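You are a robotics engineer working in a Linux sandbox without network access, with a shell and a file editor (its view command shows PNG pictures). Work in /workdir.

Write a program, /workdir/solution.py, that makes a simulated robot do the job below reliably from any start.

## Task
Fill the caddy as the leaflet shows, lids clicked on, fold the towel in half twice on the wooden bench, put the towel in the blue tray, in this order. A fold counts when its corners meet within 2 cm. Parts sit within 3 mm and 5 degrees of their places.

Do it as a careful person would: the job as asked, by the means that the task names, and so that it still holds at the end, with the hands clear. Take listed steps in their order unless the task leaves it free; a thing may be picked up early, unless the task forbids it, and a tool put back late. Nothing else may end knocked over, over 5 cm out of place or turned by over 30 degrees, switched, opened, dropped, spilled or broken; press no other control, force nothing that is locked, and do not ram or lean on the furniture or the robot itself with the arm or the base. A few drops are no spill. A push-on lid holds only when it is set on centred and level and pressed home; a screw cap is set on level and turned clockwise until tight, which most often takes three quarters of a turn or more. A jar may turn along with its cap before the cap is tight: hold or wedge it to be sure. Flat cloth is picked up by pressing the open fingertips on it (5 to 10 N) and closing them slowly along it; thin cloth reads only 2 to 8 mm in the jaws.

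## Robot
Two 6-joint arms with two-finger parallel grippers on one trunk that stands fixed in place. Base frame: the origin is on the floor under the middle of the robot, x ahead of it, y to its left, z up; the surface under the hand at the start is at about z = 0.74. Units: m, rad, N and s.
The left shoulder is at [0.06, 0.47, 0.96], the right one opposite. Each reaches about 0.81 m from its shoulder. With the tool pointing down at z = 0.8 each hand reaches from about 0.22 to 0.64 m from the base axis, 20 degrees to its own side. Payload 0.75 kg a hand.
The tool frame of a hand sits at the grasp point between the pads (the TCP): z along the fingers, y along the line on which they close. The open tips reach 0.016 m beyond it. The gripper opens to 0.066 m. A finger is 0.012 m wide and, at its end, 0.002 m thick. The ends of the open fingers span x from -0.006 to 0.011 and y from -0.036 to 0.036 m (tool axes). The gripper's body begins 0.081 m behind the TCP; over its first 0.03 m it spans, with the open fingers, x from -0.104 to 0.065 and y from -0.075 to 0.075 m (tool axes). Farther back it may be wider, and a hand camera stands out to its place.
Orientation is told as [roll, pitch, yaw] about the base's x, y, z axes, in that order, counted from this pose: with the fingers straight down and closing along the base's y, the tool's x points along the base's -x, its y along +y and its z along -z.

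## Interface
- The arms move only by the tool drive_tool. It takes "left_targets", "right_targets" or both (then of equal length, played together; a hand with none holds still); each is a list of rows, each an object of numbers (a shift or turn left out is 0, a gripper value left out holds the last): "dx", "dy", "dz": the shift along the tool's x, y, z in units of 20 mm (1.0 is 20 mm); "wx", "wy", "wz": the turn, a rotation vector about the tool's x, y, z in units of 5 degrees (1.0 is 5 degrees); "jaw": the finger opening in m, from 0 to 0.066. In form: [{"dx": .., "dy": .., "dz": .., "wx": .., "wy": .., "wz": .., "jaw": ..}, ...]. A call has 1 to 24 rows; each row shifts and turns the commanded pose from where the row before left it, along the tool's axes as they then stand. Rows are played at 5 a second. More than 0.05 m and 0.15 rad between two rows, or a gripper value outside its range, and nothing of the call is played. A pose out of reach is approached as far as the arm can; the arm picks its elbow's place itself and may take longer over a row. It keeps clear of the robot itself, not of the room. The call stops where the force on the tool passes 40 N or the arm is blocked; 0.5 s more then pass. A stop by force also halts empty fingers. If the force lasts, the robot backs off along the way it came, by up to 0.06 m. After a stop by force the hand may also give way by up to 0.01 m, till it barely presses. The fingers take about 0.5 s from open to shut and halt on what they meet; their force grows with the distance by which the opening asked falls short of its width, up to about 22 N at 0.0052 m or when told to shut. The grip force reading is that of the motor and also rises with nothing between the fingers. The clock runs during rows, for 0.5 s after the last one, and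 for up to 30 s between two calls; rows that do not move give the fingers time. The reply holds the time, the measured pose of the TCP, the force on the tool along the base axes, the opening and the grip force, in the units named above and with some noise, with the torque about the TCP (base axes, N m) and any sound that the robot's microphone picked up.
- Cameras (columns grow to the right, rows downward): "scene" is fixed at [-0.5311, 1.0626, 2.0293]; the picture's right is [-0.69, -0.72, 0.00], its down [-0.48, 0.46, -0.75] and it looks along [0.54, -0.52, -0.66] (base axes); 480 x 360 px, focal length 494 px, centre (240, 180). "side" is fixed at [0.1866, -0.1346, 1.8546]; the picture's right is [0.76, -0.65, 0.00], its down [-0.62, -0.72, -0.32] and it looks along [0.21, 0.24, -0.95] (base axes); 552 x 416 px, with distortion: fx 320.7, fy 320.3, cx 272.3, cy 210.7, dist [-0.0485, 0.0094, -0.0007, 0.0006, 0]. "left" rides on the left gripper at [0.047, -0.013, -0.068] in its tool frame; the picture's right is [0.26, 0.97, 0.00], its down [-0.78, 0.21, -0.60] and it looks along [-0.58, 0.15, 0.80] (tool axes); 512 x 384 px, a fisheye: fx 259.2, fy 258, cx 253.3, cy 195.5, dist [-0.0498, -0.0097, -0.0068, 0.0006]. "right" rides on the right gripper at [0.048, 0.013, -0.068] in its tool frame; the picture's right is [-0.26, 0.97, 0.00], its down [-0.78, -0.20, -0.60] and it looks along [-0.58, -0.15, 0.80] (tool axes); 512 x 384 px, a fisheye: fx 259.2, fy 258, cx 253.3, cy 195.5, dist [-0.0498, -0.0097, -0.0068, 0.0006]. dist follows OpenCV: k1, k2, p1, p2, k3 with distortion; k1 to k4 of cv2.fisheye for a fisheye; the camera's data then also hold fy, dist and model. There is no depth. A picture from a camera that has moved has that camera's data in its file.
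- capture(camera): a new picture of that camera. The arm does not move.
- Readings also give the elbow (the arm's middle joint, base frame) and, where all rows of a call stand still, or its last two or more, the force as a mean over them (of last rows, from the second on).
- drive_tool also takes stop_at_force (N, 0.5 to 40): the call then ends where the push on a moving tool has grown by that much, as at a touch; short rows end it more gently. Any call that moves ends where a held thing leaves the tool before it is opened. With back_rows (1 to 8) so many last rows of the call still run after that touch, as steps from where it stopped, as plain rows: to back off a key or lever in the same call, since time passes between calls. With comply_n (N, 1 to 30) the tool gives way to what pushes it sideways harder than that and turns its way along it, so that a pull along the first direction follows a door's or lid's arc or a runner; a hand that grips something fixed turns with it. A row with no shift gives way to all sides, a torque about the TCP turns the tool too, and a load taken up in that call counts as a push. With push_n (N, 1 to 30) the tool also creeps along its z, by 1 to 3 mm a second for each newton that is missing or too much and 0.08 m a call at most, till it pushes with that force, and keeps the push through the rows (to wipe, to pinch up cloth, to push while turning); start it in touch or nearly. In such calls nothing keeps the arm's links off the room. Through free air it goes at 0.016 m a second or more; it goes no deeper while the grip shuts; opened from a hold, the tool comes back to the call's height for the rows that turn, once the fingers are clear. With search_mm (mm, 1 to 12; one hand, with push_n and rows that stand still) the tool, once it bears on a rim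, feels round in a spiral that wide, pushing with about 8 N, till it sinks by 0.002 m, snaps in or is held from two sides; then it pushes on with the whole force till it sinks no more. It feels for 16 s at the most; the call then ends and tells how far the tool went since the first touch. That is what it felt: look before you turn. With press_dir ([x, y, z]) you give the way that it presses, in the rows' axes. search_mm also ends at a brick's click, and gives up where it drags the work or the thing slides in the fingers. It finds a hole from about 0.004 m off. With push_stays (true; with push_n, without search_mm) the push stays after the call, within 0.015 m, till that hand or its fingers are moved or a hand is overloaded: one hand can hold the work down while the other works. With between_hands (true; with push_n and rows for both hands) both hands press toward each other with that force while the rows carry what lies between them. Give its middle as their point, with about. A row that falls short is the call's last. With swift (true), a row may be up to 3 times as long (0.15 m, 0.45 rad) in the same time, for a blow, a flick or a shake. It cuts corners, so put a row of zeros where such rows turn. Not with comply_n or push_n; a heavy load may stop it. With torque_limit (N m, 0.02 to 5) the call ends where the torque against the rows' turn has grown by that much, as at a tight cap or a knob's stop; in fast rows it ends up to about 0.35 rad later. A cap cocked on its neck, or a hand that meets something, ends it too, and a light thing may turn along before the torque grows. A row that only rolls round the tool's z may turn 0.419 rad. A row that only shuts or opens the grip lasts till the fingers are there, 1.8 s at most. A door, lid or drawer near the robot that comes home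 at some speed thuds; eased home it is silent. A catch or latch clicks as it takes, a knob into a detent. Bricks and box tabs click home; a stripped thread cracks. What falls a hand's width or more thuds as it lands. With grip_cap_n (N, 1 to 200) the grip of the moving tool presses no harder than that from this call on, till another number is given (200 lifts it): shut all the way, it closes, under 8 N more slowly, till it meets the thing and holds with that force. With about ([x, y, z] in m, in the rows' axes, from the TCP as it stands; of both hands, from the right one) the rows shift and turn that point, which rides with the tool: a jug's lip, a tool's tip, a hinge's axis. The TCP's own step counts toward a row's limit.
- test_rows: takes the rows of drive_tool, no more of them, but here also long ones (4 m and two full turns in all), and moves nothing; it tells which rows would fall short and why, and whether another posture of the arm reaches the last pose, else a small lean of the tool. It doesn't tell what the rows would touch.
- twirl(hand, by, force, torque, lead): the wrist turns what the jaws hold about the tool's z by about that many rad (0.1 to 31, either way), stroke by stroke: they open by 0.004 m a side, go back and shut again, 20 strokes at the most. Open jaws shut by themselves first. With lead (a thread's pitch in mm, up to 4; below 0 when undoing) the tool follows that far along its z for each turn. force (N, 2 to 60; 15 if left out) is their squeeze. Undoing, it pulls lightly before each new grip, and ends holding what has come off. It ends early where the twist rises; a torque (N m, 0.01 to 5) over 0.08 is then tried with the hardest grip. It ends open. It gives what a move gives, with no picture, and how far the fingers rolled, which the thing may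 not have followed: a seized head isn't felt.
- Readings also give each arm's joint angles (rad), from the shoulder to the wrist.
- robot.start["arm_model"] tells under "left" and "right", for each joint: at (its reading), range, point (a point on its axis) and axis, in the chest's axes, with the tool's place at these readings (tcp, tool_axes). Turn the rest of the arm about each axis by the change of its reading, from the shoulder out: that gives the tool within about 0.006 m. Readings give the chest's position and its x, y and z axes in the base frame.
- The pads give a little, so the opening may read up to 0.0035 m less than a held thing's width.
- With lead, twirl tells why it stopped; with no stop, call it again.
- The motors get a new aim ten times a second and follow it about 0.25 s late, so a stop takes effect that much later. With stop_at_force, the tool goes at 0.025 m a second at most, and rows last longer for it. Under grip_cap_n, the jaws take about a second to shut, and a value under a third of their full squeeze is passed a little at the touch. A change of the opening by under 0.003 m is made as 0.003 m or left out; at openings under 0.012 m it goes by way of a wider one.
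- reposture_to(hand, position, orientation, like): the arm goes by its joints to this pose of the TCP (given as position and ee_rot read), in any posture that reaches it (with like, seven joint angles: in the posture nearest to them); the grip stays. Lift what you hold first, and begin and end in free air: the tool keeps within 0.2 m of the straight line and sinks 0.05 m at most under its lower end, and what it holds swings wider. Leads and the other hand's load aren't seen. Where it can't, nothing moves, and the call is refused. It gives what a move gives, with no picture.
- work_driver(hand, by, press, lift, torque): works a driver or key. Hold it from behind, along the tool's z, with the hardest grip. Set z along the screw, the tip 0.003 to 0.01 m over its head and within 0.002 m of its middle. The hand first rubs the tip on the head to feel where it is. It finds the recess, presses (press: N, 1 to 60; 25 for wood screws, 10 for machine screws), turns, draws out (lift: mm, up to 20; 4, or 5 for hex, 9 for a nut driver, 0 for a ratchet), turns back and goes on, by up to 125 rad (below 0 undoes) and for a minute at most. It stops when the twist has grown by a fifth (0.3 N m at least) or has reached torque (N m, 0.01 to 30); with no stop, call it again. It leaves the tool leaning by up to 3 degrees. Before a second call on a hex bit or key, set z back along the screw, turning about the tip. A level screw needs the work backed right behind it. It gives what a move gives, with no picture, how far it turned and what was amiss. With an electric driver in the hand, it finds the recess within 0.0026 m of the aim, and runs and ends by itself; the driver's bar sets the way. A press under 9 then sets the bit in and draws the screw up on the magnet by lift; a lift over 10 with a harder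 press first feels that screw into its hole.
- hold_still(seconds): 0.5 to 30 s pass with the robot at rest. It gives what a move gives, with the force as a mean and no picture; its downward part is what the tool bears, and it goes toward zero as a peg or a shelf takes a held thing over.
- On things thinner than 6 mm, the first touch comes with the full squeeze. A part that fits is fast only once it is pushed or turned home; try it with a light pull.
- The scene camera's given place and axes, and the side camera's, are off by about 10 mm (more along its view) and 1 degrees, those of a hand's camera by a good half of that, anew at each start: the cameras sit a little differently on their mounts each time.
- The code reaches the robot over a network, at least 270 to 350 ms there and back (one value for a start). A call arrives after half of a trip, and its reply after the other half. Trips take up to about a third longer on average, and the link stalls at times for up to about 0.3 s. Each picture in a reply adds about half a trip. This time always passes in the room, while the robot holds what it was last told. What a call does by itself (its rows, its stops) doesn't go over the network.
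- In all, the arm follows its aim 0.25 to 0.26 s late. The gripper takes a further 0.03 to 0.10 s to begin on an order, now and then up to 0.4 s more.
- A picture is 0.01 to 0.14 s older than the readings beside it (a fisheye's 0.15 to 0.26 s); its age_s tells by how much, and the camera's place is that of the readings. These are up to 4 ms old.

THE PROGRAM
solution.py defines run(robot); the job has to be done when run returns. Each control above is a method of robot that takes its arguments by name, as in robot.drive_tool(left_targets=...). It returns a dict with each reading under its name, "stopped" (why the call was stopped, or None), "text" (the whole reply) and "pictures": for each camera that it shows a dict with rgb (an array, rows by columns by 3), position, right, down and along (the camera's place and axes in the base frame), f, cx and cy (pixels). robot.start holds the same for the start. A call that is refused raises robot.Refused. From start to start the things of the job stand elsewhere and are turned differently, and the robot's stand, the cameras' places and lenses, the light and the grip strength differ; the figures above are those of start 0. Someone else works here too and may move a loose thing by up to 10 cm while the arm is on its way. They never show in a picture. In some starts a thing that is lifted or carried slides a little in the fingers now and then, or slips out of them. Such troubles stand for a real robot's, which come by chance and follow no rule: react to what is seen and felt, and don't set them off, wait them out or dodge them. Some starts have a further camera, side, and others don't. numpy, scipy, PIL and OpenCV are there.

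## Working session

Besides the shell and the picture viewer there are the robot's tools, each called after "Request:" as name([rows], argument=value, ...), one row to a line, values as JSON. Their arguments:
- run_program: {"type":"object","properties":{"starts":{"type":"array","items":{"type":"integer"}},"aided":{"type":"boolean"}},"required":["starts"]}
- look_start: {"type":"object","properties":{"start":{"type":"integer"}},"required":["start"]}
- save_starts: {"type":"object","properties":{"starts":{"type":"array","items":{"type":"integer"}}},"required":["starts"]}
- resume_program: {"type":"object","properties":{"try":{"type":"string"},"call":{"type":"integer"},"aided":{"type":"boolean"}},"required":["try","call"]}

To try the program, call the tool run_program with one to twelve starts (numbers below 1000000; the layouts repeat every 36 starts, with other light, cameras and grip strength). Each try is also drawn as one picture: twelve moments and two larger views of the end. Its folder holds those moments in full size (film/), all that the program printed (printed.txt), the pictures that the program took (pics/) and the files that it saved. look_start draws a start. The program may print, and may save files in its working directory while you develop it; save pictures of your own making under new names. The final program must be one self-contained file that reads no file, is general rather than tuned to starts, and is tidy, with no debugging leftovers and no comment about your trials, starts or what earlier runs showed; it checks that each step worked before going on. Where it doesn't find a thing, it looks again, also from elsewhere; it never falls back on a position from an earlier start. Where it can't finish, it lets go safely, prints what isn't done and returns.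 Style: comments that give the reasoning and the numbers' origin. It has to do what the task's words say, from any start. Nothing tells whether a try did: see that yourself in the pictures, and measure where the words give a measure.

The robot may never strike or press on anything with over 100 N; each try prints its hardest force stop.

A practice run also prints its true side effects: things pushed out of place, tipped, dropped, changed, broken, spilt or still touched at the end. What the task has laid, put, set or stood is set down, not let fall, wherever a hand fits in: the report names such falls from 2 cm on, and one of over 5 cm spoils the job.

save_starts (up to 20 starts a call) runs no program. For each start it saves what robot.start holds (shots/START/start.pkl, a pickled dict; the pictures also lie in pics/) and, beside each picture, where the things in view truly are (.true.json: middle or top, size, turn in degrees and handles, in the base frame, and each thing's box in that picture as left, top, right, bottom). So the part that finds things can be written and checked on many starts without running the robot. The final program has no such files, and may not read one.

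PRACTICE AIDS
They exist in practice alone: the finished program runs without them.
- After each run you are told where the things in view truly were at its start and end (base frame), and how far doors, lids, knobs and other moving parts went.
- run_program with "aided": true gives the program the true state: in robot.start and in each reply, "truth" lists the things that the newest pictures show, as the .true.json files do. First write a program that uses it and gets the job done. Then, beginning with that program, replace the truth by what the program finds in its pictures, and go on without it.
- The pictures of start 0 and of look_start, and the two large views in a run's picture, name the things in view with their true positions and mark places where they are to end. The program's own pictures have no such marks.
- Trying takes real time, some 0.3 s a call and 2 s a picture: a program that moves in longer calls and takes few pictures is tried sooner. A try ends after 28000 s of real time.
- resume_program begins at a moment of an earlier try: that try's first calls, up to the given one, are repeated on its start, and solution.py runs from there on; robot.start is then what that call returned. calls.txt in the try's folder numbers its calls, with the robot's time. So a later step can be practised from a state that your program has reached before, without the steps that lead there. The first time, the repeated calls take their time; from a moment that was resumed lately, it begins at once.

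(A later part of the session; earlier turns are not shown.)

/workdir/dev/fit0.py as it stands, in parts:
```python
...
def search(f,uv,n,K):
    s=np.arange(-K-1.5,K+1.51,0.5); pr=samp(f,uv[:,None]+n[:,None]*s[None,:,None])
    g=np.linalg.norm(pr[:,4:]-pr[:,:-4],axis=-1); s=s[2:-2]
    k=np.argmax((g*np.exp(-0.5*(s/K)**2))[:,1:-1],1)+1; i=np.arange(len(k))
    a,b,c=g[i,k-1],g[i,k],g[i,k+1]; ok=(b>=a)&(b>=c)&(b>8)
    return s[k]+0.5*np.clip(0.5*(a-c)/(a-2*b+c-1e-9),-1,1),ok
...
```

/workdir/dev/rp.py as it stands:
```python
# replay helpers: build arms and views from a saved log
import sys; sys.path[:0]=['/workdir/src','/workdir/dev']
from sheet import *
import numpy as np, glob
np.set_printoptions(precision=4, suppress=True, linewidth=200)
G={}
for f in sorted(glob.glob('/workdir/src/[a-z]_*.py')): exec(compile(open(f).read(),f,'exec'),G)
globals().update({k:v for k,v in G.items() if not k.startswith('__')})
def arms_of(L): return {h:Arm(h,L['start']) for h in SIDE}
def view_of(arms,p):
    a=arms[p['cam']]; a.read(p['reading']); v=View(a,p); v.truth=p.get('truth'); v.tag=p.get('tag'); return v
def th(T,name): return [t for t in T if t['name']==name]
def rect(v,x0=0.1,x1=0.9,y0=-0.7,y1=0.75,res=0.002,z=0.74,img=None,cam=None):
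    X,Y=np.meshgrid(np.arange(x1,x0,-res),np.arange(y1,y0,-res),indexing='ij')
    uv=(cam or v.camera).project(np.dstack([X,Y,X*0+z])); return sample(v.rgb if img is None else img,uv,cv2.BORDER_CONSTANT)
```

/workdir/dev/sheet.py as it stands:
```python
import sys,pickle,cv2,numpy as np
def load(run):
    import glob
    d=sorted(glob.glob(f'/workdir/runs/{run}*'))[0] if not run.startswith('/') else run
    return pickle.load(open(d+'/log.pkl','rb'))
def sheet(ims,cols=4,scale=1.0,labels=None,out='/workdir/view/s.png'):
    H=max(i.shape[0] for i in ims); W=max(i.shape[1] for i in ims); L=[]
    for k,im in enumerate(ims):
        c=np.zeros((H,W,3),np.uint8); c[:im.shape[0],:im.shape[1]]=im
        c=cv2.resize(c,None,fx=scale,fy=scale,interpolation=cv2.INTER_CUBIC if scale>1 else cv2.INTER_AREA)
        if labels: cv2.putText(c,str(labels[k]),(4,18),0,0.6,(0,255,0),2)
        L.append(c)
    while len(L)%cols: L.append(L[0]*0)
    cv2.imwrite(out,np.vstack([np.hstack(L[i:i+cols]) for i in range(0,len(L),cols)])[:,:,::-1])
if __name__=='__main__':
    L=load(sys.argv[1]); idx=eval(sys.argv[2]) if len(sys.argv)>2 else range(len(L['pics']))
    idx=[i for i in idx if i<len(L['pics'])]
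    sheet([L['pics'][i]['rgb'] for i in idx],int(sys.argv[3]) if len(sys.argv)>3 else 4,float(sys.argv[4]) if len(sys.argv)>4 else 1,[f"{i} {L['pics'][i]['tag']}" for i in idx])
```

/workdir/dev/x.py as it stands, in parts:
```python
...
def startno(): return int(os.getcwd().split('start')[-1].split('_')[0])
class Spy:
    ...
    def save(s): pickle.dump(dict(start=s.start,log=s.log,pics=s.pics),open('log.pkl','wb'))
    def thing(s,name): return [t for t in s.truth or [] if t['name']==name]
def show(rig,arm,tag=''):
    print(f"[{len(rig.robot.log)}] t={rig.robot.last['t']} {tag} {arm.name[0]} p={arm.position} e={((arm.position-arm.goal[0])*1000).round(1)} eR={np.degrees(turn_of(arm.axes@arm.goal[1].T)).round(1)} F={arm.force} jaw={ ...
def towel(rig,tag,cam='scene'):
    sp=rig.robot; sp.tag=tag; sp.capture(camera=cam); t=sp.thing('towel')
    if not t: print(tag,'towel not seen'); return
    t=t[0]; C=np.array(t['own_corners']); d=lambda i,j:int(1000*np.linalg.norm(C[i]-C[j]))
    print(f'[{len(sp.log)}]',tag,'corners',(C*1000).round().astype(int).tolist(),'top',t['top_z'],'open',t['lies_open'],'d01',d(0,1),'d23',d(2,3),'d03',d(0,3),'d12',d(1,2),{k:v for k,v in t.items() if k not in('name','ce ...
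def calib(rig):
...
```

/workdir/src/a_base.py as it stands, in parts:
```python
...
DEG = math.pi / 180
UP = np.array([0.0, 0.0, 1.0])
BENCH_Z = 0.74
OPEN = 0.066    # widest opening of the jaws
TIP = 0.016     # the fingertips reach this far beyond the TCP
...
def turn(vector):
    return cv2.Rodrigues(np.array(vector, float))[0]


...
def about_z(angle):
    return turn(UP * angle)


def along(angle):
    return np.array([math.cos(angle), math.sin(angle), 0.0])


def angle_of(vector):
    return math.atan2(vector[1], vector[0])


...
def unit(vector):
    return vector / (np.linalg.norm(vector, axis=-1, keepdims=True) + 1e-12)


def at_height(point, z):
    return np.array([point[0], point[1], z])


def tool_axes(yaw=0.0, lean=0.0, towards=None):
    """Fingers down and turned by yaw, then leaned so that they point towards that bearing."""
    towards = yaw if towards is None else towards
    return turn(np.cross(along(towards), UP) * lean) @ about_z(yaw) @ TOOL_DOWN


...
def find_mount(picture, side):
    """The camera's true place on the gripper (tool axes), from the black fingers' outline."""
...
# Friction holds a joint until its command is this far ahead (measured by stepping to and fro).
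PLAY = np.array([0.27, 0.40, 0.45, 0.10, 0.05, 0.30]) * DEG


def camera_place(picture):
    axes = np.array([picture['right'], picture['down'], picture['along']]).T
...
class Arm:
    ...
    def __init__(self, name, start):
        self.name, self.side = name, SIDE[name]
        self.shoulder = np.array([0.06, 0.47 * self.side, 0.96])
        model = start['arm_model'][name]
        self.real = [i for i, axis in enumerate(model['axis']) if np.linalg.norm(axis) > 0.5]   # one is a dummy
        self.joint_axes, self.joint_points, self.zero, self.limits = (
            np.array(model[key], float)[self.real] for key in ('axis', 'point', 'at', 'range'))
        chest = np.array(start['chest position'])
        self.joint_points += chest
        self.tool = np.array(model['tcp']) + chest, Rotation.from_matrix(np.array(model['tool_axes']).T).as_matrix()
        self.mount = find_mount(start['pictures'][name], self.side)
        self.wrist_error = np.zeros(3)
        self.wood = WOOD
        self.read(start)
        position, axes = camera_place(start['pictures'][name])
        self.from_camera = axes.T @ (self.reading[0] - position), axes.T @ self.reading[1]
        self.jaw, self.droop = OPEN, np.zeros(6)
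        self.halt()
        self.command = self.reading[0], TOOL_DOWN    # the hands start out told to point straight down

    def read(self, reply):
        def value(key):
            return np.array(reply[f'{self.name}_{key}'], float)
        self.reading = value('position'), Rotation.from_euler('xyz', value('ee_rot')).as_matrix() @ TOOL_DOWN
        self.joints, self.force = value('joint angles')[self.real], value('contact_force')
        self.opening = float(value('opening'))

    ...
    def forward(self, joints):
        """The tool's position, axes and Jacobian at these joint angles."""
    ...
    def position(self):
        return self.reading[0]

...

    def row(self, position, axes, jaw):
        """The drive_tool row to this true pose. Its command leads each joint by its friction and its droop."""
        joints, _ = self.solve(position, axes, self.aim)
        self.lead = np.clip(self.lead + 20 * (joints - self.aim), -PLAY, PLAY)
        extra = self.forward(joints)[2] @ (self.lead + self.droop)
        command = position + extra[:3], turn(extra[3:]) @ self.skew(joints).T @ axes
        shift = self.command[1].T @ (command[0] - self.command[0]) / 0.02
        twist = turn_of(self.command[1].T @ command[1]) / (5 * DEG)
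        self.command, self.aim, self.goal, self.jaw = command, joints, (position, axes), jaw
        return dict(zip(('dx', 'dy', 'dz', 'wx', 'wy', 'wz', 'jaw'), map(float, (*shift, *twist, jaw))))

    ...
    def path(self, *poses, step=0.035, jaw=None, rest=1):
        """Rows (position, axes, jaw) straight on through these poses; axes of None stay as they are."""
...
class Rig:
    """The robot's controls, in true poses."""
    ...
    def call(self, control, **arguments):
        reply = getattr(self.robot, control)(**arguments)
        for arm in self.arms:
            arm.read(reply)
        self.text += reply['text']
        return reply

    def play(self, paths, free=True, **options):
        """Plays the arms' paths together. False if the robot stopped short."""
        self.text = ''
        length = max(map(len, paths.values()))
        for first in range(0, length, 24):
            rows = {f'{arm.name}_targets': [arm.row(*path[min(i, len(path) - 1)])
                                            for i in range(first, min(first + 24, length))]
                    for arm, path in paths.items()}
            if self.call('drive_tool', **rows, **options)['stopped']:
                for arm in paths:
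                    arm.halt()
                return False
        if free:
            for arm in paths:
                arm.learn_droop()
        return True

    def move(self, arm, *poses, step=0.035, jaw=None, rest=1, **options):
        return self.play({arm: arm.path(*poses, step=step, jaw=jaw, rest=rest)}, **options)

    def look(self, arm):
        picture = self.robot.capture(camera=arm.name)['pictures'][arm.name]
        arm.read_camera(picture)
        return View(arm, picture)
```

View /workdir/view/s.png

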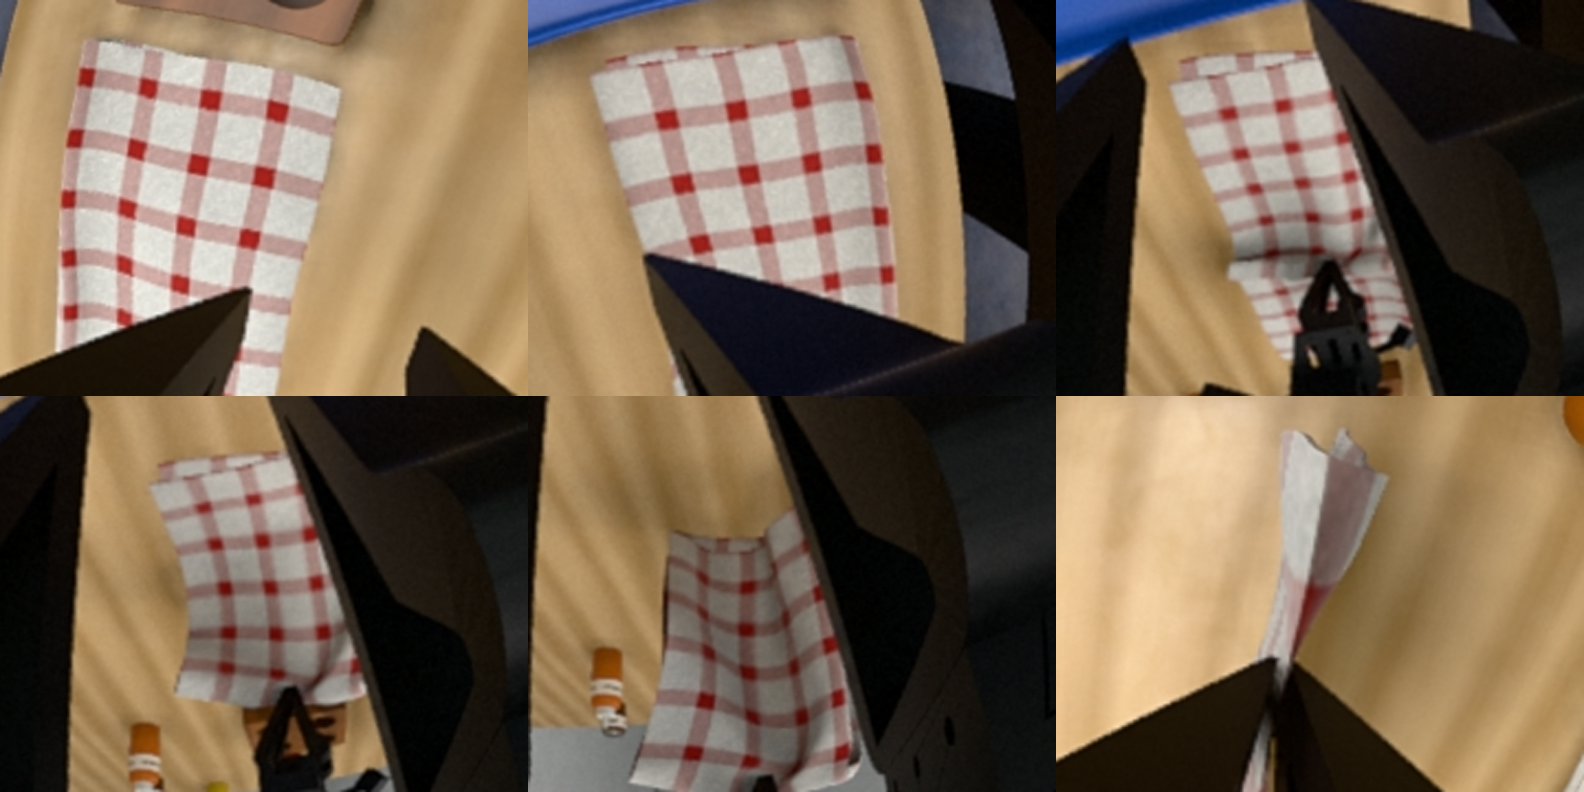

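```bash
cd /workdir; python3 - <<'E'
s=open('src/a_base.py').read()
s=s.replace('''PLAY = np.array([0.27, 0.40, 0.45, 0.10, 0.05, 0.30]) * DEG
''','''PLAY = np.array([0.27, 0.40, 0.45, 0.10, 0.05, 0.30]) * DEG
STIFFNESS = np.array([250, 250, 227, 100, 70, 70])    # N m per rad, measured by pressing on the bench
WRIST_REACH = 0.585     # the wrist gets 0.606 m from the shoulder; the rest is kept for droop and control
''')
s=s.replace('''    def row(self, position, axes, jaw):
        """The drive_tool row to this true pose. Its command leads each joint by its friction and its droop."""
''','''    def stretch(self, position, axes):
        """How far from the shoulder the wrist is in this true pose."""
        towards = angle_of(position - self.shoulder)
        skew = turn(self.wrist_error @ [along(towards), np.cross(UP, along(towards)), [0, 0, 0]] * self.skew_sign)
        return np.linalg.norm(position - skew.T @ axes[:, 2] * self.hand_length - self.shoulder)

    def row(self, position, axes, jaw, push=0.0):
        """The drive_tool row to this true pose, pressing down with so many newtons.

        The command leads each joint by its friction, its droop and what it gives under the push.
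        """
''')
s=s.replace('''        extra = self.forward(joints)[2] @ (self.lead + self.droop)
''','''        jacobian = self.forward(joints)[2]
        extra = jacobian @ (self.lead + self.droop - push * jacobian[2] / STIFFNESS)
''')
s=s.replace('''        towards = angle_of(position - self.shoulder)
        skew = turn(self.wrist_error @ [along(towards), np.cross(UP, along(towards)), [0, 0, 0]] * self.skew_sign)
        return np.linalg.norm(position - skew.T @ axes[:, 2] * self.hand_length - self.shoulder)
''','''        skew = about_z(angle_of(position - self.shoulder) - angle_of(self.position - self.shoulder))
        skew = skew @ self.skew(self.joints) @ skew.T
        return np.linalg.norm(position - skew.T @ axes[:, 2] * self.hand_length - self.shoulder)
''')
s=s.replace('''        self.mount = find_mount(start''','''        self.hand_length = np.linalg.norm(np.cross(self.tool[0] - self.joint_points[4], self.joint_axes[4]))
        self.mount = find_mount(start''')
s=s.replace('''            if self.call('drive_tool', **rows, **options)['stopped']:
''','''            if self.call('drive_tool', **rows, **options)['stopped'] or 'out of reach' in self.text:
''')
open('src/a_base.py','w').write(s)
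E
cat > src/f_cloth.py <<'E'


# ---------------------------------------------------------------- the towel

def pinch(rig, places, width=0.04, push=9.0):
    """Presses the open fingertips on the cloth and shuts them slowly. places: arm -> (point, axes)."""
    touch = {arm: BENCH_Z + TIP * -axes[2, 2] + 0.002 for arm, (_, axes) in places.items()}
    for height, step in ((0.04, 0.035), (0.012, 0.01), (0.009, 0.01)):
        rig.play({arm: arm.path((at_height(point, touch[arm] + height), axes), step=step, jaw=width)
                  for arm, (point, axes) in places.items()})
    for arm in places: show(rig,arm,'above')
    rig.play({arm: arm.path((at_height(point, touch[arm] - 0.002), axes), step=0.004, rest=0)
              + [(at_height(point, touch[arm] - 0.002), axes, width, push * share) for share in (0.3, 0.6, 0.6)]
              for arm, (point, axes) in places.items()}, free=False)
    for arm in places: show(rig,arm,'pressed')
    poses = {arm: (at_height(point, arm.position[2]), axes) for arm, (point, axes) in places.items()}
    rig.play({arm: [(*pose, jaw, push) for jaw in [width, *np.linspace(width, 0, 12), 0, 0]]
              for arm, pose in poses.items()}, free=False)
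    for arm in places: show(rig,arm,'shut')
    rig.play({arm: [(*pose, 0, push / 2)] + arm.path((pose[0] + UP * 0.02, None), step=0.007)
              for arm, pose in poses.items()})
    for arm in places: show(rig,arm,'lifted')
E
cat > solution.py <<'E'
exec(open('/workdir/dev/x.py').read())
def leaned(arm,p,A,way):
    for l in range(0,60,2):
        B=turn(np.cross(way,UP)*l*DEG)@A
        if arm.stretch(p,B)<=WRIST_REACH: break
    print('lean',l,arm.stretch(p,B)); return B
def run(robot):
    sp=Spy(robot); rig=Rig(sp); n=startno()//36
    off1=[0,0,0.005,-0.005,0.009,0][n]; off2=[0,0,0.005,-0.005,0,0.009][n]; push=[9,13,9,9,9,9][n]; w2=[0.04,0.04,0.045,0.045,0.055,0.045][n]; edge=[0.006,0.012,-0.004,0.006,0.012,0.0][n]
    try:
        calib(rig); C=towel(rig,'start'); L,R=rig.arms
        mr,ml=(C[0]+C[1])/2,(C[2]+C[3])/2; u=unit((ml-mr)*[1,1,0]); yaw=angle_of(u); f=np.cross(u,UP); inset=0.06
        P={L:(ml-u*inset+f*off1,tool_axes(yaw-np.pi)),R:(mr+u*inset+f*off1,tool_axes(yaw))}
        rig.play({a:a.path((at_height(p,0.9),A)) for a,(p,A) in P.items()})
        pinch(rig,P,0.04,push); towel(rig,'pinched')
        E={a:p+f*(0.32-(ml+mr)[0]/2) for a,(p,A) in P.items()}
        rig.play({a:a.path((at_height(p,0.91),A),(at_height(E[a]+f*0.16,0.915),A),step=0.015,rest=3) for a,(p,A) in P.items()}); towel(rig,'hanging')
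        rig.play({a:a.path((at_height(E[a]+f*0.12,0.875),A),(at_height(E[a]+f*0.06,0.81),A),(at_height(E[a],0.77),turn(-u*25*DEG)@A),step=0.012) for a,(p,A) in P.items()}); towel(rig,'laid')
        rig.play({a:[(*a.goal,0.025)]*3 for a in P})
        rig.play({a:a.path((a.goal[0]-f*0.01+UP*0.04,None),(at_height(P[a][0],0.95),P[a][1])) for a in P}); C=towel(rig,'fold 1'); rig.look(L); rig.look(R)
        e=unit((C[3]+C[2]-C[0]-C[1])*[1,1,0]); f=np.cross(e,UP); c=C.mean(0)-f*0.078+e*off2
        rig.move(L,(np.array([0.40,0.36,1.0]),tool_axes(-90*DEG)),jaw=OPEN)
        A=leaned(R,at_height(c,0.80),tool_axes(angle_of(f)),f)
        rig.move(R,(at_height(c-e*0.04,0.88),A),(at_height(c,0.82),A))
        pinch(rig,{R:(c,A)},w2,push); towel(rig,'pinched'); rig.look(L)
        lean=lambda a:turn(np.cross(e,UP)*a*DEG)@A
        rig.move(R,(at_height(c,0.84),A),step=0.015,rest=3); towel(rig,'half up'); rig.look(L)
        rig.move(R,(at_height(c-e*0.01,0.92),lean(7)),(at_height(c-e*0.01,0.99),lean(15)),step=0.015,rest=3); towel(rig,'hanging'); rig.look(L)
        rig.move(R,(at_height(c-e*0.05,0.945),lean(10)),(at_height(c-e*0.18,0.81),lean(10)),(at_height(c-e*0.21,0.785),lean(15)),step=0.012) if 0 else None
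        rig.move(R,(at_height(c+e*0.03,0.99),lean(25)),(at_height(c-e*0.01,0.945),lean(15)),(at_height(c-e*0.13,0.82),lean(15)),(at_height(c-e*0.19,0.775),lean(25)),step=0.012); towel(rig,'laid'); rig.look(L); show(rig,R,'laid')
        rig.play({R:[(*R.goal,0.025)]*3}); g=R.goal[0]; rig.move(R,(g-e*0.01+UP*0.04,None),(at_height(g,0.95),tool_axes(angle_of(f)))); C=towel(rig,'fold 2'); rig.look(L); rig.look(R)
        # into the tray
        w=0.04; q=C.mean(0)-f*0.078-e*(0.228-edge-w/2); A=tool_axes(angle_of(f)); print('repinch',q,g)
        pinch(rig,{R:(q,A)},w,push); towel(rig,'pinched'); rig.look(L)
        rig.move(R,(at_height(q+e*0.03,0.86),A),(at_height(q+e*0.08,1.01),A),step=0.015,rest=3); towel(rig,'hanging'); rig.look(L)
        t=np.array(sp.thing('blue tray')[0]['top']); B=tool_axes(-90*DEG); X=np.array([1.,0,0])
        rig.move(R,(at_height(t+X*0.135,1.01),B),step=0.02,rest=5); towel(rig,'over')
        rig.move(R,(at_height(t+X*0.135,0.97),B),(at_height(t+X*0.09,0.93),B),(at_height(t-X*0.04,0.80),B),(at_height(t-X*0.075,0.775),B),step=0.012); towel(rig,'laid'); show(rig,R,'laid')
        rig.play({R:[(*R.goal,0.03)]*3}); rig.move(R,(R.goal[0]+UP*0.06,None),(at_height(t-X*0.1,1.0),tool_axes(0)),jaw=0.03); rig.move(R,(R.goal[0],None),jaw=OPEN); towel(rig,'in tray'); rig.look(R)
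    finally: sp.save()
E
```

```text
(no output)
```

Request:
run_program(starts=[0,36,72,108,144,180], aided=true)

```text
start 0: the program ran to its end; ended at 146 s after 73 calls; force stops 0; side effects: none; picture: runs/012_start0/film.png
truly, at the start (base frame, m): topping caddy middle [0.378, 0.372, 0.755], turned -93.0 degrees; syrup bottle middle [0.579, 0.334, 0.799], turned -173.0 degrees; oil bottle middle [0.547, 0.628, 0.799], turned -78.0 degrees; sugar shaker middle [0.42, 0.554, 0.772], turned -99.0 degrees; cocoa shaker middle [0.645, 0.557, 0.772], turned 7.0 degrees; bottle lid middle [0.398, 0.484, 0.757], turned -155.0 degrees; bottle lid middle [0.356, 0.554, 0.757], turned 43.0 degrees; shaker lid middle [0.754, 0.345, 0.747], turned -170.0 degrees; shaker lid middle [0.609, 0.406, 0.747], turned -11.0 degrees; towel middle [0.452, 0.054, 0.741], its own corners [[0.286, -0.179, 0.741], [0.604, -0.183, 0.741], [0.611, 0.279, 0.741], [0.294, 0.282, 0.743]], 100% lying open; wooden bench top [0.56, 0.05, 0.74], turned -90.0 degrees; blue tray top [0.415, -0.315, 0.745], turned -90.0 degrees; blue tray middle [0.415, -0.315, 0.755], turned -90.0 degrees
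truly, at the end (base frame, m): topping caddy middle [0.378, 0.372, 0.755], turned -93.0 degrees; syrup bottle middle [0.579, 0.334, 0.799], turned -173.0 degrees; oil bottle middle [0.547, 0.628, 0.799], turned -78.0 degrees; sugar shaker middle [0.42, 0.554, 0.772], turned -99.0 degrees; cocoa shaker middle [0.645, 0.557, 0.772], turned 7.0 degrees; bottle lid middle [0.398, 0.484, 0.757], turned -155.0 degrees; bottle lid middle [0.356, 0.554, 0.757], turned 43.0 degrees; shaker lid middle [0.754, 0.345, 0.747], turned -170.0 degrees; shaker lid middle [0.609, 0.406, 0.747], turned -11.0 degrees; towel middle [0.44, -0.292, 0.762], its own corners [[0.522, -0.185, 0.762], [0.464, -0.36, 0.746], [0.549, -0.284, 0.746], [0.538, -0.175, 0.758]], 27% lying open; wooden bench top [0.56, 0.05, 0.74], turned -90.0 degrees; blue tray top [0.415, -0.315, 0.745], turned -90.0 degrees; blue tray middle [0.415, -0.315, 0.755], turned -90.0 degrees

start 36: the program ran to its end; ended at 154 s after 73 calls; force stops 0; side effects: none; picture: runs/012_start36/film.png
truly, at the start (base frame, m): topping caddy middle [0.378, 0.372, 0.755], turned -93.0 degrees; syrup bottle middle [0.579, 0.334, 0.799], turned -173.0 degrees; oil bottle middle [0.546, 0.628, 0.799], turned -78.0 degrees; sugar shaker middle [0.42, 0.554, 0.772], turned -99.0 degrees; cocoa shaker middle [0.645, 0.557, 0.772], turned 7.0 degrees; bottle lid middle [0.398, 0.484, 0.757], turned -155.0 degrees; bottle lid middle [0.355, 0.554, 0.757], turned 43.0 degrees; shaker lid middle [0.754, 0.345, 0.747], turned -170.0 degrees; shaker lid middle [0.609, 0.406, 0.747], turned -11.0 degrees; towel middle [0.452, 0.054, 0.741], its own corners [[0.286, -0.179, 0.741], [0.604, -0.183,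 0.741], [0.611, 0.279, 0.741], [0.294, 0.282, 0.743]], 100% lying open; wooden bench top [0.56, 0.05, 0.74], turned -90.0 degrees; blue tray top [0.415, -0.315, 0.745], turned -90.0 degrees; blue tray middle [0.415, -0.315, 0.755], turned -90.0 degrees
truly, at the end (base frame, m): topping caddy middle [0.378, 0.372, 0.755], turned -93.0 degrees; syrup bottle middle [0.579, 0.334, 0.799], turned -173.0 degrees; oil bottle middle [0.546, 0.628, 0.799], turned -78.0 degrees; sugar shaker middle [0.42, 0.554, 0.772], turned -99.0 degrees; cocoa shaker middle [0.645, 0.557, 0.772], turned 7.0 degrees; bottle lid middle [0.398, 0.484, 0.757], turned -155.0 degrees; bottle lid middle [0.355, 0.554, 0.757], turned 43.0 degrees; shaker lid middle [0.754, 0.345, 0.747], turned -170.0 degrees; shaker lid middle [0.609, 0.406, 0.747], turned -11.0 degrees; towel middle [0.436, -0.31, 0.753], its own corners [[0.505, -0.393, 0.746], [0.493, -0.393, 0.746], [0.553, -0.367, 0.746], [0.504, -0.366, 0.746]], 25% lying open; wooden bench top [0.56, 0.05, 0.74], turned -90.0 degrees; blue tray top [0.415, -0.315, 0.745], turned -90.0 degrees; blue tray middle [0.415, -0.315, 0.755], turned -90.0 degrees

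start 72: the program ran to its end; ended at 129 s after 73 calls; force stops 0; side effects: none; picture: runs/012_start72/film.png
truly, at the start (base frame, m): topping caddy middle [0.378, 0.372, 0.755], turned -93.0 degrees; syrup bottle middle [0.579, 0.334, 0.799], turned -173.0 degrees; oil bottle middle [0.546, 0.628, 0.799], turned -78.0 degrees; sugar shaker middle [0.42, 0.554, 0.772], turned -99.0 degrees; cocoa shaker middle [0.645, 0.557, 0.772], turned 7.0 degrees; bottle lid middle [0.398, 0.484, 0.757], turned -155.0 degrees; bottle lid middle [0.355, 0.554, 0.757], turned 43.0 degrees; shaker lid middle [0.754, 0.345, 0.747], turned -170.0 degrees; shaker lid middle [0.609, 0.406, 0.747], turned -11.0 degrees; towel middle [0.452, 0.054, 0.741], its own corners [[0.286, -0.179, 0.741], [0.604, -0.183, 0.741], [0.611, 0.279, 0.741], [0.294, 0.282, 0.743]], 100% lying open; wooden bench top [0.56, 0.05, 0.74], turned -90.0 degrees; blue tray top [0.415, -0.315, 0.745], turned -90.0 degrees; blue tray middle [0.415, -0.315, 0.755], turned -90.0 degrees
truly, at the end (base frame, m): topping caddy middle [0.378, 0.372, 0.755], turned -93.0 degrees; syrup bottle middle [0.579, 0.334, 0.799], turned -173.0 degrees; oil bottle middle [0.546, 0.628, 0.799], turned -78.0 degrees; sugar shaker middle [0.42, 0.554, 0.772], turned -99.0 degrees; cocoa shaker middle [0.645, 0.557, 0.772], turned 7.0 degrees; bottle lid middle [0.398, 0.484, 0.757], turned -155.0 degrees; bottle lid middle [0.355, 0.554, 0.757], turned 43.0 degrees; shaker lid middle [0.754, 0.345, 0.747], turned -170.0 degrees; shaker lid middle [0.609, 0.406, 0.747], turned -11.0 degrees; towel middle [0.426, 0.092, 0.748], its own corners [[0.289, -0.101, 0.741], [0.599, -0.088, 0.741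], [0.463, 0.27, 0.743], [0.47, 0.261, 0.741]], 59% lying open; wooden bench top [0.56, 0.05, 0.74], turned -90.0 degrees; blue tray top [0.415, -0.315, 0.745], turned -90.0 degrees; blue tray middle [0.415, -0.315, 0.755], turned -90.0 degrees

start 108: the program ran to its end; ended at 146 s after 73 calls; force stops 0; side effects: none; picture: runs/012_start108/film.png
truly, at the start (base frame, m): topping caddy middle [0.378, 0.372, 0.755], turned -93.0 degrees; syrup bottle middle [0.579, 0.334, 0.799], turned -173.0 degrees; oil bottle middle [0.546, 0.628, 0.799], turned -78.0 degrees; sugar shaker middle [0.42, 0.554, 0.772], turned -99.0 degrees; cocoa shaker middle [0.645, 0.557, 0.772], turned 7.0 degrees; bottle lid middle [0.398, 0.484, 0.757], turned -155.0 degrees; bottle lid middle [0.355, 0.554, 0.757], turned 43.0 degrees; shaker lid middle [0.754, 0.345, 0.747], turned -170.0 degrees; shaker lid middle [0.609, 0.406, 0.747], turned -11.0 degrees; towel middle [0.452, 0.054, 0.741], its own corners [[0.286, -0.179, 0.741], [0.604, -0.183, 0.741], [0.611, 0.279, 0.741], [0.294, 0.282, 0.743]], 100% lying open; wooden bench top [0.56, 0.05, 0.74], turned -90.0 degrees; blue tray top [0.415, -0.315, 0.745], turned -90.0 degrees; blue tray middle [0.415, -0.315, 0.755], turned -90.0 degrees; topping set leaflet middle [0.769, 0.044, 0.873], turned -84.0 degrees
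truly, at the end (base frame, m): topping caddy middle [0.378, 0.372, 0.755], turned -93.0 degrees; syrup bottle middle [0.579, 0.334, 0.799], turned -173.0 degrees; oil bottle middle [0.546, 0.628, 0.799], turned -78.0 degrees; sugar shaker middle [0.42, 0.554, 0.772], turned -99.0 degrees; cocoa shaker middle [0.645, 0.557, 0.772], turned 7.0 degrees; bottle lid middle [0.398, 0.484, 0.757], turned -155.0 degrees; bottle lid middle [0.355, 0.554, 0.757], turned 43.0 degrees; shaker lid middle [0.754, 0.345, 0.747], turned -170.0 degrees; shaker lid middle [0.609, 0.406, 0.747], turned -11.0 degrees; towel middle [0.354, -0.069, 0.758], its own corners [[0.331, -0.018, 0.742], [0.357, -0.038, 0.741], [0.396, -0.054, 0.741], [0.361, -0.013, 0.741]], 28% lying open; wooden bench top [0.56, 0.05, 0.74], turned -90.0 degrees; blue tray top [0.42, -0.327, 0.745], turned -87.0 degrees; blue tray middle [0.42, -0.327, 0.755], turned -87.0 degrees

start 144: the program ran to its end; ended at 143 s after 73 calls; force stops 0; side effects: none; picture: runs/012_start144/film.png
truly, at the start (base frame, m): topping caddy middle [0.378, 0.372, 0.755], turned -93.0 degrees; syrup bottle middle [0.579, 0.334, 0.799], turned -173.0 degrees; oil bottle middle [0.546, 0.628, 0.799], turned -78.0 degrees; sugar shaker middle [0.42, 0.554, 0.772], turned -99.0 degrees; cocoa shaker middle [0.645, 0.557, 0.772], turned 7.0 degrees; bottle lid middle [0.398, 0.484, 0.757], turned -155.0 degrees; bottle lid middle [0.355, 0.554, 0.757], turned 43.0 degrees; shaker lid middle [0.754, 0.345, 0.747], turned -170.0 degrees; shaker lid middle [0.609, 0.406, 0.747], turned -11.0 degrees; towel middle [0.452, 0.054, 0.741], its own corners [[0.286, -0.179, 0.741], [0.604, -0.183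, 0.741], [0.611, 0.279, 0.741], [0.294, 0.282, 0.743]], 100% lying open; wooden bench top [0.56, 0.05, 0.74], turned -90.0 degrees; blue tray top [0.415, -0.315, 0.745], turned -90.0 degrees; blue tray middle [0.415, -0.315, 0.755], turned -90.0 degrees
truly, at the end (base frame, m): topping caddy middle [0.378, 0.372, 0.755], turned -93.0 degrees; syrup bottle middle [0.579, 0.334, 0.799], turned -173.0 degrees; oil bottle middle [0.546, 0.628, 0.799], turned -78.0 degrees; sugar shaker middle [0.42, 0.554, 0.772], turned -99.0 degrees; cocoa shaker middle [0.645, 0.557, 0.772], turned 7.0 degrees; bottle lid middle [0.398, 0.484, 0.757], turned -155.0 degrees; bottle lid middle [0.355, 0.554, 0.757], turned 43.0 degrees; shaker lid middle [0.754, 0.345, 0.747], turned -170.0 degrees; shaker lid middle [0.609, 0.406, 0.747], turned -11.0 degrees; towel middle [0.431, -0.32, 0.753], its own corners [[0.529, -0.401, 0.746], [0.519, -0.378, 0.746], [0.551, -0.39, 0.746], [0.533, -0.366, 0.746]], 27% lying open; wooden bench top [0.56, 0.05, 0.74], turned -90.0 degrees; blue tray top [0.415, -0.315, 0.745], turned -90.0 degrees; blue tray middle [0.415, -0.315, 0.755], turned -90.0 degrees

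start 180: the program ran to its end; ended at 154 s after 73 calls; force stops 0; side effects: none; picture: runs/012_start180/film.png
truly, at the start (base frame, m): topping caddy middle [0.378, 0.372, 0.755], turned -93.0 degrees; syrup bottle middle [0.579, 0.334, 0.799], turned -173.0 degrees; oil bottle middle [0.546, 0.628, 0.799], turned -78.0 degrees; sugar shaker middle [0.42, 0.554, 0.772], turned -99.0 degrees; cocoa shaker middle [0.645, 0.557, 0.772], turned 7.0 degrees; bottle lid middle [0.398, 0.484, 0.757], turned -155.0 degrees; bottle lid middle [0.355, 0.554, 0.757], turned 43.0 degrees; shaker lid middle [0.754, 0.345, 0.747], turned -170.0 degrees; shaker lid middle [0.609, 0.406, 0.747], turned -11.0 degrees; towel middle [0.452, 0.054, 0.741], its own corners [[0.286, -0.179, 0.741], [0.604, -0.183, 0.741], [0.611, 0.279, 0.741], [0.294, 0.282, 0.743]], 100% lying open; wooden bench top [0.56, 0.05, 0.74], turned -90.0 degrees; blue tray top [0.415, -0.315, 0.745], turned -90.0 degrees; blue tray middle [0.415, -0.315, 0.755], turned -90.0 degrees
truly, at the end (base frame, m): topping caddy middle [0.378, 0.372, 0.755], turned -93.0 degrees; syrup bottle middle [0.579, 0.334, 0.799], turned -173.0 degrees; oil bottle middle [0.546, 0.628, 0.799], turned -78.0 degrees; sugar shaker middle [0.42, 0.554, 0.772], turned -99.0 degrees; cocoa shaker middle [0.645, 0.557, 0.772], turned 7.0 degrees; bottle lid middle [0.398, 0.484, 0.757], turned -155.0 degrees; bottle lid middle [0.355, 0.554, 0.757], turned 43.0 degrees; shaker lid middle [0.754, 0.345, 0.747], turned -170.0 degrees; shaker lid middle [0.609, 0.406, 0.747], turned -11.0 degrees; towel middle [0.433, -0.315, 0.75], its own corners [[0.553, -0.37, 0.746], [0.533, -0.362,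 0.746], [0.553, -0.382, 0.763], [0.553, -0.379, 0.76]], 28% lying open; wooden bench top [0.56, 0.05, 0.74], turned -90.0 degrees; blue tray top [0.415, -0.315, 0.745], turned -90.0 degrees; blue tray middle [0.415, -0.315, 0.755], turned -90.0 degrees
```

```bash
cd /workdir; cat > dev/cl.py <<'E'
import sys,re,glob,numpy as np
# compact cloth log: corners relative to corner 0
for d in sorted(glob.glob(f'/workdir/runs/{sys.argv[1]}*'),key=lambda d:int(re.search(r'start(\d+)',d)[1])):
    print('==',d.split('/')[-1])
    for l in open(d+'/out.txt'):
        m=re.match(r'\[(\d+)\] (.*) corners (\[\[.*\]\]) top (\S+) open (\S+)',l)
        if m and re.search(sys.argv[2],m[2]):
            C=np.array(eval(m[3])); sp=max(np.linalg.norm(a-b) for a in C for b in C)
            if sp<150: print(f'  {m[2]:8s}',C[0].tolist(),*[(c-C[0]).tolist() for c in C[1:]],'spread',int(sp),'top',m[4])
            else: print(f'  {m[2]:8s}',C[0].tolist(),(C[1]-C[0]).tolist(),C[3].tolist(),(C[2]-C[3]).tolist(),'top',m[4])
        elif len(sys.argv)>3 and re.search(sys.argv[3],l): print('    ',re.sub(r' +',' ',re.sub(r' p=\[.*?\]| eR=\[.*?\]| t=\S+','',l))[:150].strip())
E
python3 dev/cl.py 012 'fold|hang|tray' 'shut|STOP|reach' | tr -d ','
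```

```text
== 012_start0
     [16] shut l e=[ 0.4 -1.2 0.1] F=[-0.6 -0.5 5.3] jaw=0.0023
     [16] shut r e=[-2.2 -0.3 0.2] F=[4.6 3.5 9. ] jaw=0.0046
  hanging  [467 -179 762] [11 5 -5] [473 275 756] [13 8 6] top 0.917
  fold 1   [453 -183 742] [7 7 0] [464 277 741] [1 6 1] top 0.757
     [34] shut r e=[ 0.4 -1.8 0.2] F=[2. 4.8 8.1] jaw=0.0034
  hanging  [461 68 767] [12 -9 11] [-46 9 -26] [-67 -31 -25] spread 89 top 0.986
  fold 2   [464 42 751] [0 -73 -10] [-29 35 -10] [-62 14 -10] spread 111 top 0.777
     [57] shut r e=[-0.3 0.3 -0.3] F=[0. 2.7 7.6] jaw=0.0027
  hanging  [357 -67 741] [67 -27 40] [41 9 12] [-20 4 0] spread 100 top 1.001
  in tray  [522 -185 762] [-58 -175 -16] [538 -175 758] [11 -109 -12] top 0.797
== 012_start36
     [16] shut l e=[-1.2 0.5 0.1] F=[ 2.9 -2.9 9.4] jaw=0.0022
     [16] shut r e=[-4. -0.3 0.1] F=[ 0.8 0.8 13. ] jaw=0.0022
  hanging  [459 -180 766] [22 4 -8] [472 273 757] [11 7 6] top 0.918
  fold 1   [450 -189 742] [11 10 -1] [460 273 741] [0 5 1] top 0.756
     [34] shut r e=[-0.6 -1.4 -0.4] F=[ 2.7 3.6 13.6] jaw=0.0043
  hanging  [448 -4 766] [5 -17 11] [11 62 -25] [11 56 -25] spread 87 top 0.983
  fold 2   [479 27 744] [-14 -40 -3] [-28 47 -2] [-29 40 -3] spread 88 top 0.775
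     [57] STOPPED stopped in row 10 (right hand): the held thing left the tool; the commanded pose is now the measured one
     [57] shut r e=[0. 0. 0.] F=[1. 1.7 2.6] jaw=0.0133
  hanging  [460 -90 794] [-6 -27 20] [-21 7 -30] [-22 0 -27] spread 62 top 1.009
  in tray  [505 -393 746] [-12 0 0] [48 26 0] [-1 27 0] spread 65 top 0.788
== 012_start72
     [16] STOPPED stopped in row 12 (right hand): the held thing left the tool; the commanded pose is now the measured one
     [16] shut l e=[0. 0. 0.] F=[ 3.1 -1.3 2.2] jaw=0.0042
     [16] shut r e=[0. 0. 0.] F=[2.4 1.8 1. ] jaw=0.0033
  hanging  [290 -79 741] [311 -25 0] [473 268 758] [8 10 5] top 0.917
  fold 1   [291 -81 741] [309 0 0] [470 262 741] [-7 9 2] top 0.785
     [29] right hand out of reach approached as far as the arm can: row 20 (row 20: joint 2 at its end (1 is at the shoulder); short by 0.004 m and 0.0 ra
     [30] right hand out of reach approached as far as the arm can: row 1 (row 1: joint 2 at its end (1 is at the shoulder); short by 0.031 m and 0.017 ra
     [31] right hand out of reach approached as far as the arm can: row 1 (row 1: joint 2 at its end (1 is at the shoulder); short by 0.009 m and 0.0 rad)
     [32] right hand out of reach approached as far as the arm can: row 1 (row 1: joint 2 at its end (1 is at the shoulder); short by 0.009 m and 0.0 rad)
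     [33] right hand out of reach approached as far as the arm can: row 2 (row 2: joint 2 at its end (1 is at the shoulder); short by 0.005 m and 0.0 rad)
     [34] right hand out of reach approached as far as the arm can: row 1 (row 1: joint 2 at its end (1 is at the shoulder); short by 0.023 m and 0.052 ra
     [34] shut r e=[0. 0. 0.] F=[1.9 7. 1. ] jaw=0.045
     [35] right hand out of reach approached as far as the arm can: row 1 (row 1: joint 2 at its end (1 is at the shoulder); short by 0.01 m and 0.035 rad
  hanging  [291 -81 741] [309 0 0] [470 262 741] [-7 9 2] top 0.785
     [45] right hand out of reach approached as far as the arm can: row 8 (row 8: joint 6 at its end (1 is at the shoulder); short by 0.012 m and 0.035 ra
  fold 2   [291 -81 741] [309 0 0] [470 262 741] [-7 9 2] top 0.785
     [57] shut r e=[-3.6 -0.2 -1.3] F=[2.2 1.6 4.9] jaw=0.0
  hanging  [289 -101 741] [310 13 0] [470 261 741] [-7 9 2] top 0.785
  in tray  [289 -101 741] [310 13 0] [470 261 741] [-7 9 2] top 0.785
== 012_start108
     [16] shut l e=[ 1.7 -0.8 -0.1] F=[ 1.5 -2.2 6.5] jaw=0.0019
     [16] shut r e=[-3.3 1. 0. ] F=[ 3.3 2.4 10. ] jaw=0.0019
  hanging  [460 -173 763] [11 -1 -5] [459 218 759] [38 57 5] top 0.917
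  fold 1   [449 -178 741] [8 1 0] [427 178 744] [-17 75 -3] top 0.767
     [34] shut r e=[-1.6 -0.5 -0.2] F=[0.8 1.5 8.1] jaw=0.0022
  hanging  [324 -39 741] [43 15 43] [115 33 0] [75 78 0] spread 119 top 0.982
  fold 2   [331 -18 742] [26 -20 -1] [65 -36 -1] [30 5 -1] spread 74 top 0.793
     [57] shut r e=[-0.6 3. 0.2] F=[ 0.7 1.8 11.7] jaw=0.0
  hanging  [331 -18 742] [26 -20 -1] [65 -36 -1] [30 5 -1] spread 74 top 0.793
  in tray  [331 -18 742] [26 -20 -1] [65 -36 -1] [30 5 -1] spread 74 top 0.793
== 012_start144
     [16] STOPPED stopped in row 11 (left hand): the held thing left the tool; the commanded pose is now the measured one
     [16] shut l e=[0. 0. 0.] F=[ 4.1 -1.8 2.2] jaw=0.0078
     [16] shut r e=[0. 0. 0.] F=[-2.1 -1.4 2. ] jaw=0.008
  hanging  [497 -186 772] [11 6 9] [475 266 755] [40 6 11] top 0.919
  fold 1   [467 -185 741] [-4 5 2] [477 277 741] [6 2 2] top 0.759
     [34] shut r e=[ 0.2 -2.7 -0.2] F=[-0.5 0.7 9.1] jaw=0.0036
  hanging  [476 21 763] [-6 -26 12] [-12 27 -21] [-17 10 -22] spread 62 top 0.984
     [45] right hand out of reach approached as far as the arm can: row 8 (row 8: the arm can't take that pose from this posture; short by 0.008 m and 0.0
  fold 2   [480 51 741] [5 -42 0] [-20 46 1] [-20 41 0] spread 91 top 0.768
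     [57] shut r e=[-2.8 -1. 0.6] F=[1.8 1.2 9.3] jaw=0.0065
  hanging  [454 -84 787] [8 -12 14] [-5 23 -6] [-8 20 -20] spread 49 top 1.009
  in tray  [529 -401 746] [-10 23 0] [22 11 0] [4 35 0] spread 35 top 0.776
== 012_start180
     [16] shut l e=[-1.7 0.7 0.2] F=[0.2 0.3 8.2] jaw=0.0019
     [16] shut r e=[-4.1 0. 0.3] F=[4. 2.8 8.9] jaw=0.0039
  hanging  [455 -172 762] [14 3 -6] [468 272 758] [18 9 6] top 0.919
  fold 1   [456 -184 741] [10 9 0] [462 277 741] [0 7 1] top 0.756
     [34] shut r e=[-0. -1.6 0.1] F=[1.1 3.3 7.7] jaw=0.0036
  hanging  [425 34 741] [12 2 12] [10 26 11] [2 21 10] spread 29 top 0.987
     [45] right hand out of reach approached as far as the arm can: row 8 (row 8: the arm can't take that pose from this posture; short by 0.01 m and 0.01
  fold 2   [437 86 741] [9 -21 1] [2 0 3] [-5 -1 2] spread 24 top 0.77
     [57] shut r e=[1.1 3. 1. ] F=[1.7 2.9 5.7] jaw=0.0036
  hanging  [424 -63 769] [-3 -12 12] [9 29 13] [1 18 10] spread 42 top 1.013
  in tray  [553 -370 746] [-20 8 0] [0 -12 17] [0 -9 14] spread 33 top 0.778
```

```bash
cd /workdir; cat > dev/v2.py <<'E'
from rp import *
import re
ims=[];lab=[]
for s in eval(sys.argv[2]):
    L=load(f'{sys.argv[1]}_start{s}'); P=[p for p in L['pics'] if p['cam'] in SIDE and re.search(sys.argv[3],p['tag']+' '+p['cam'])]
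    for p in P: ims.append(p['rgb'][:, 40:472]); lab.append(f"{s} {p['tag']}")
sheet(ims,len(P) if len(P)<8 else 6,float(sys.argv[4]),lab)
E
python3 dev/v2.py 012 '(0,36,144,180)' 'half|hanging l|laid l|fold 2 r|tray' 0.65
```

```text
(no output)
```

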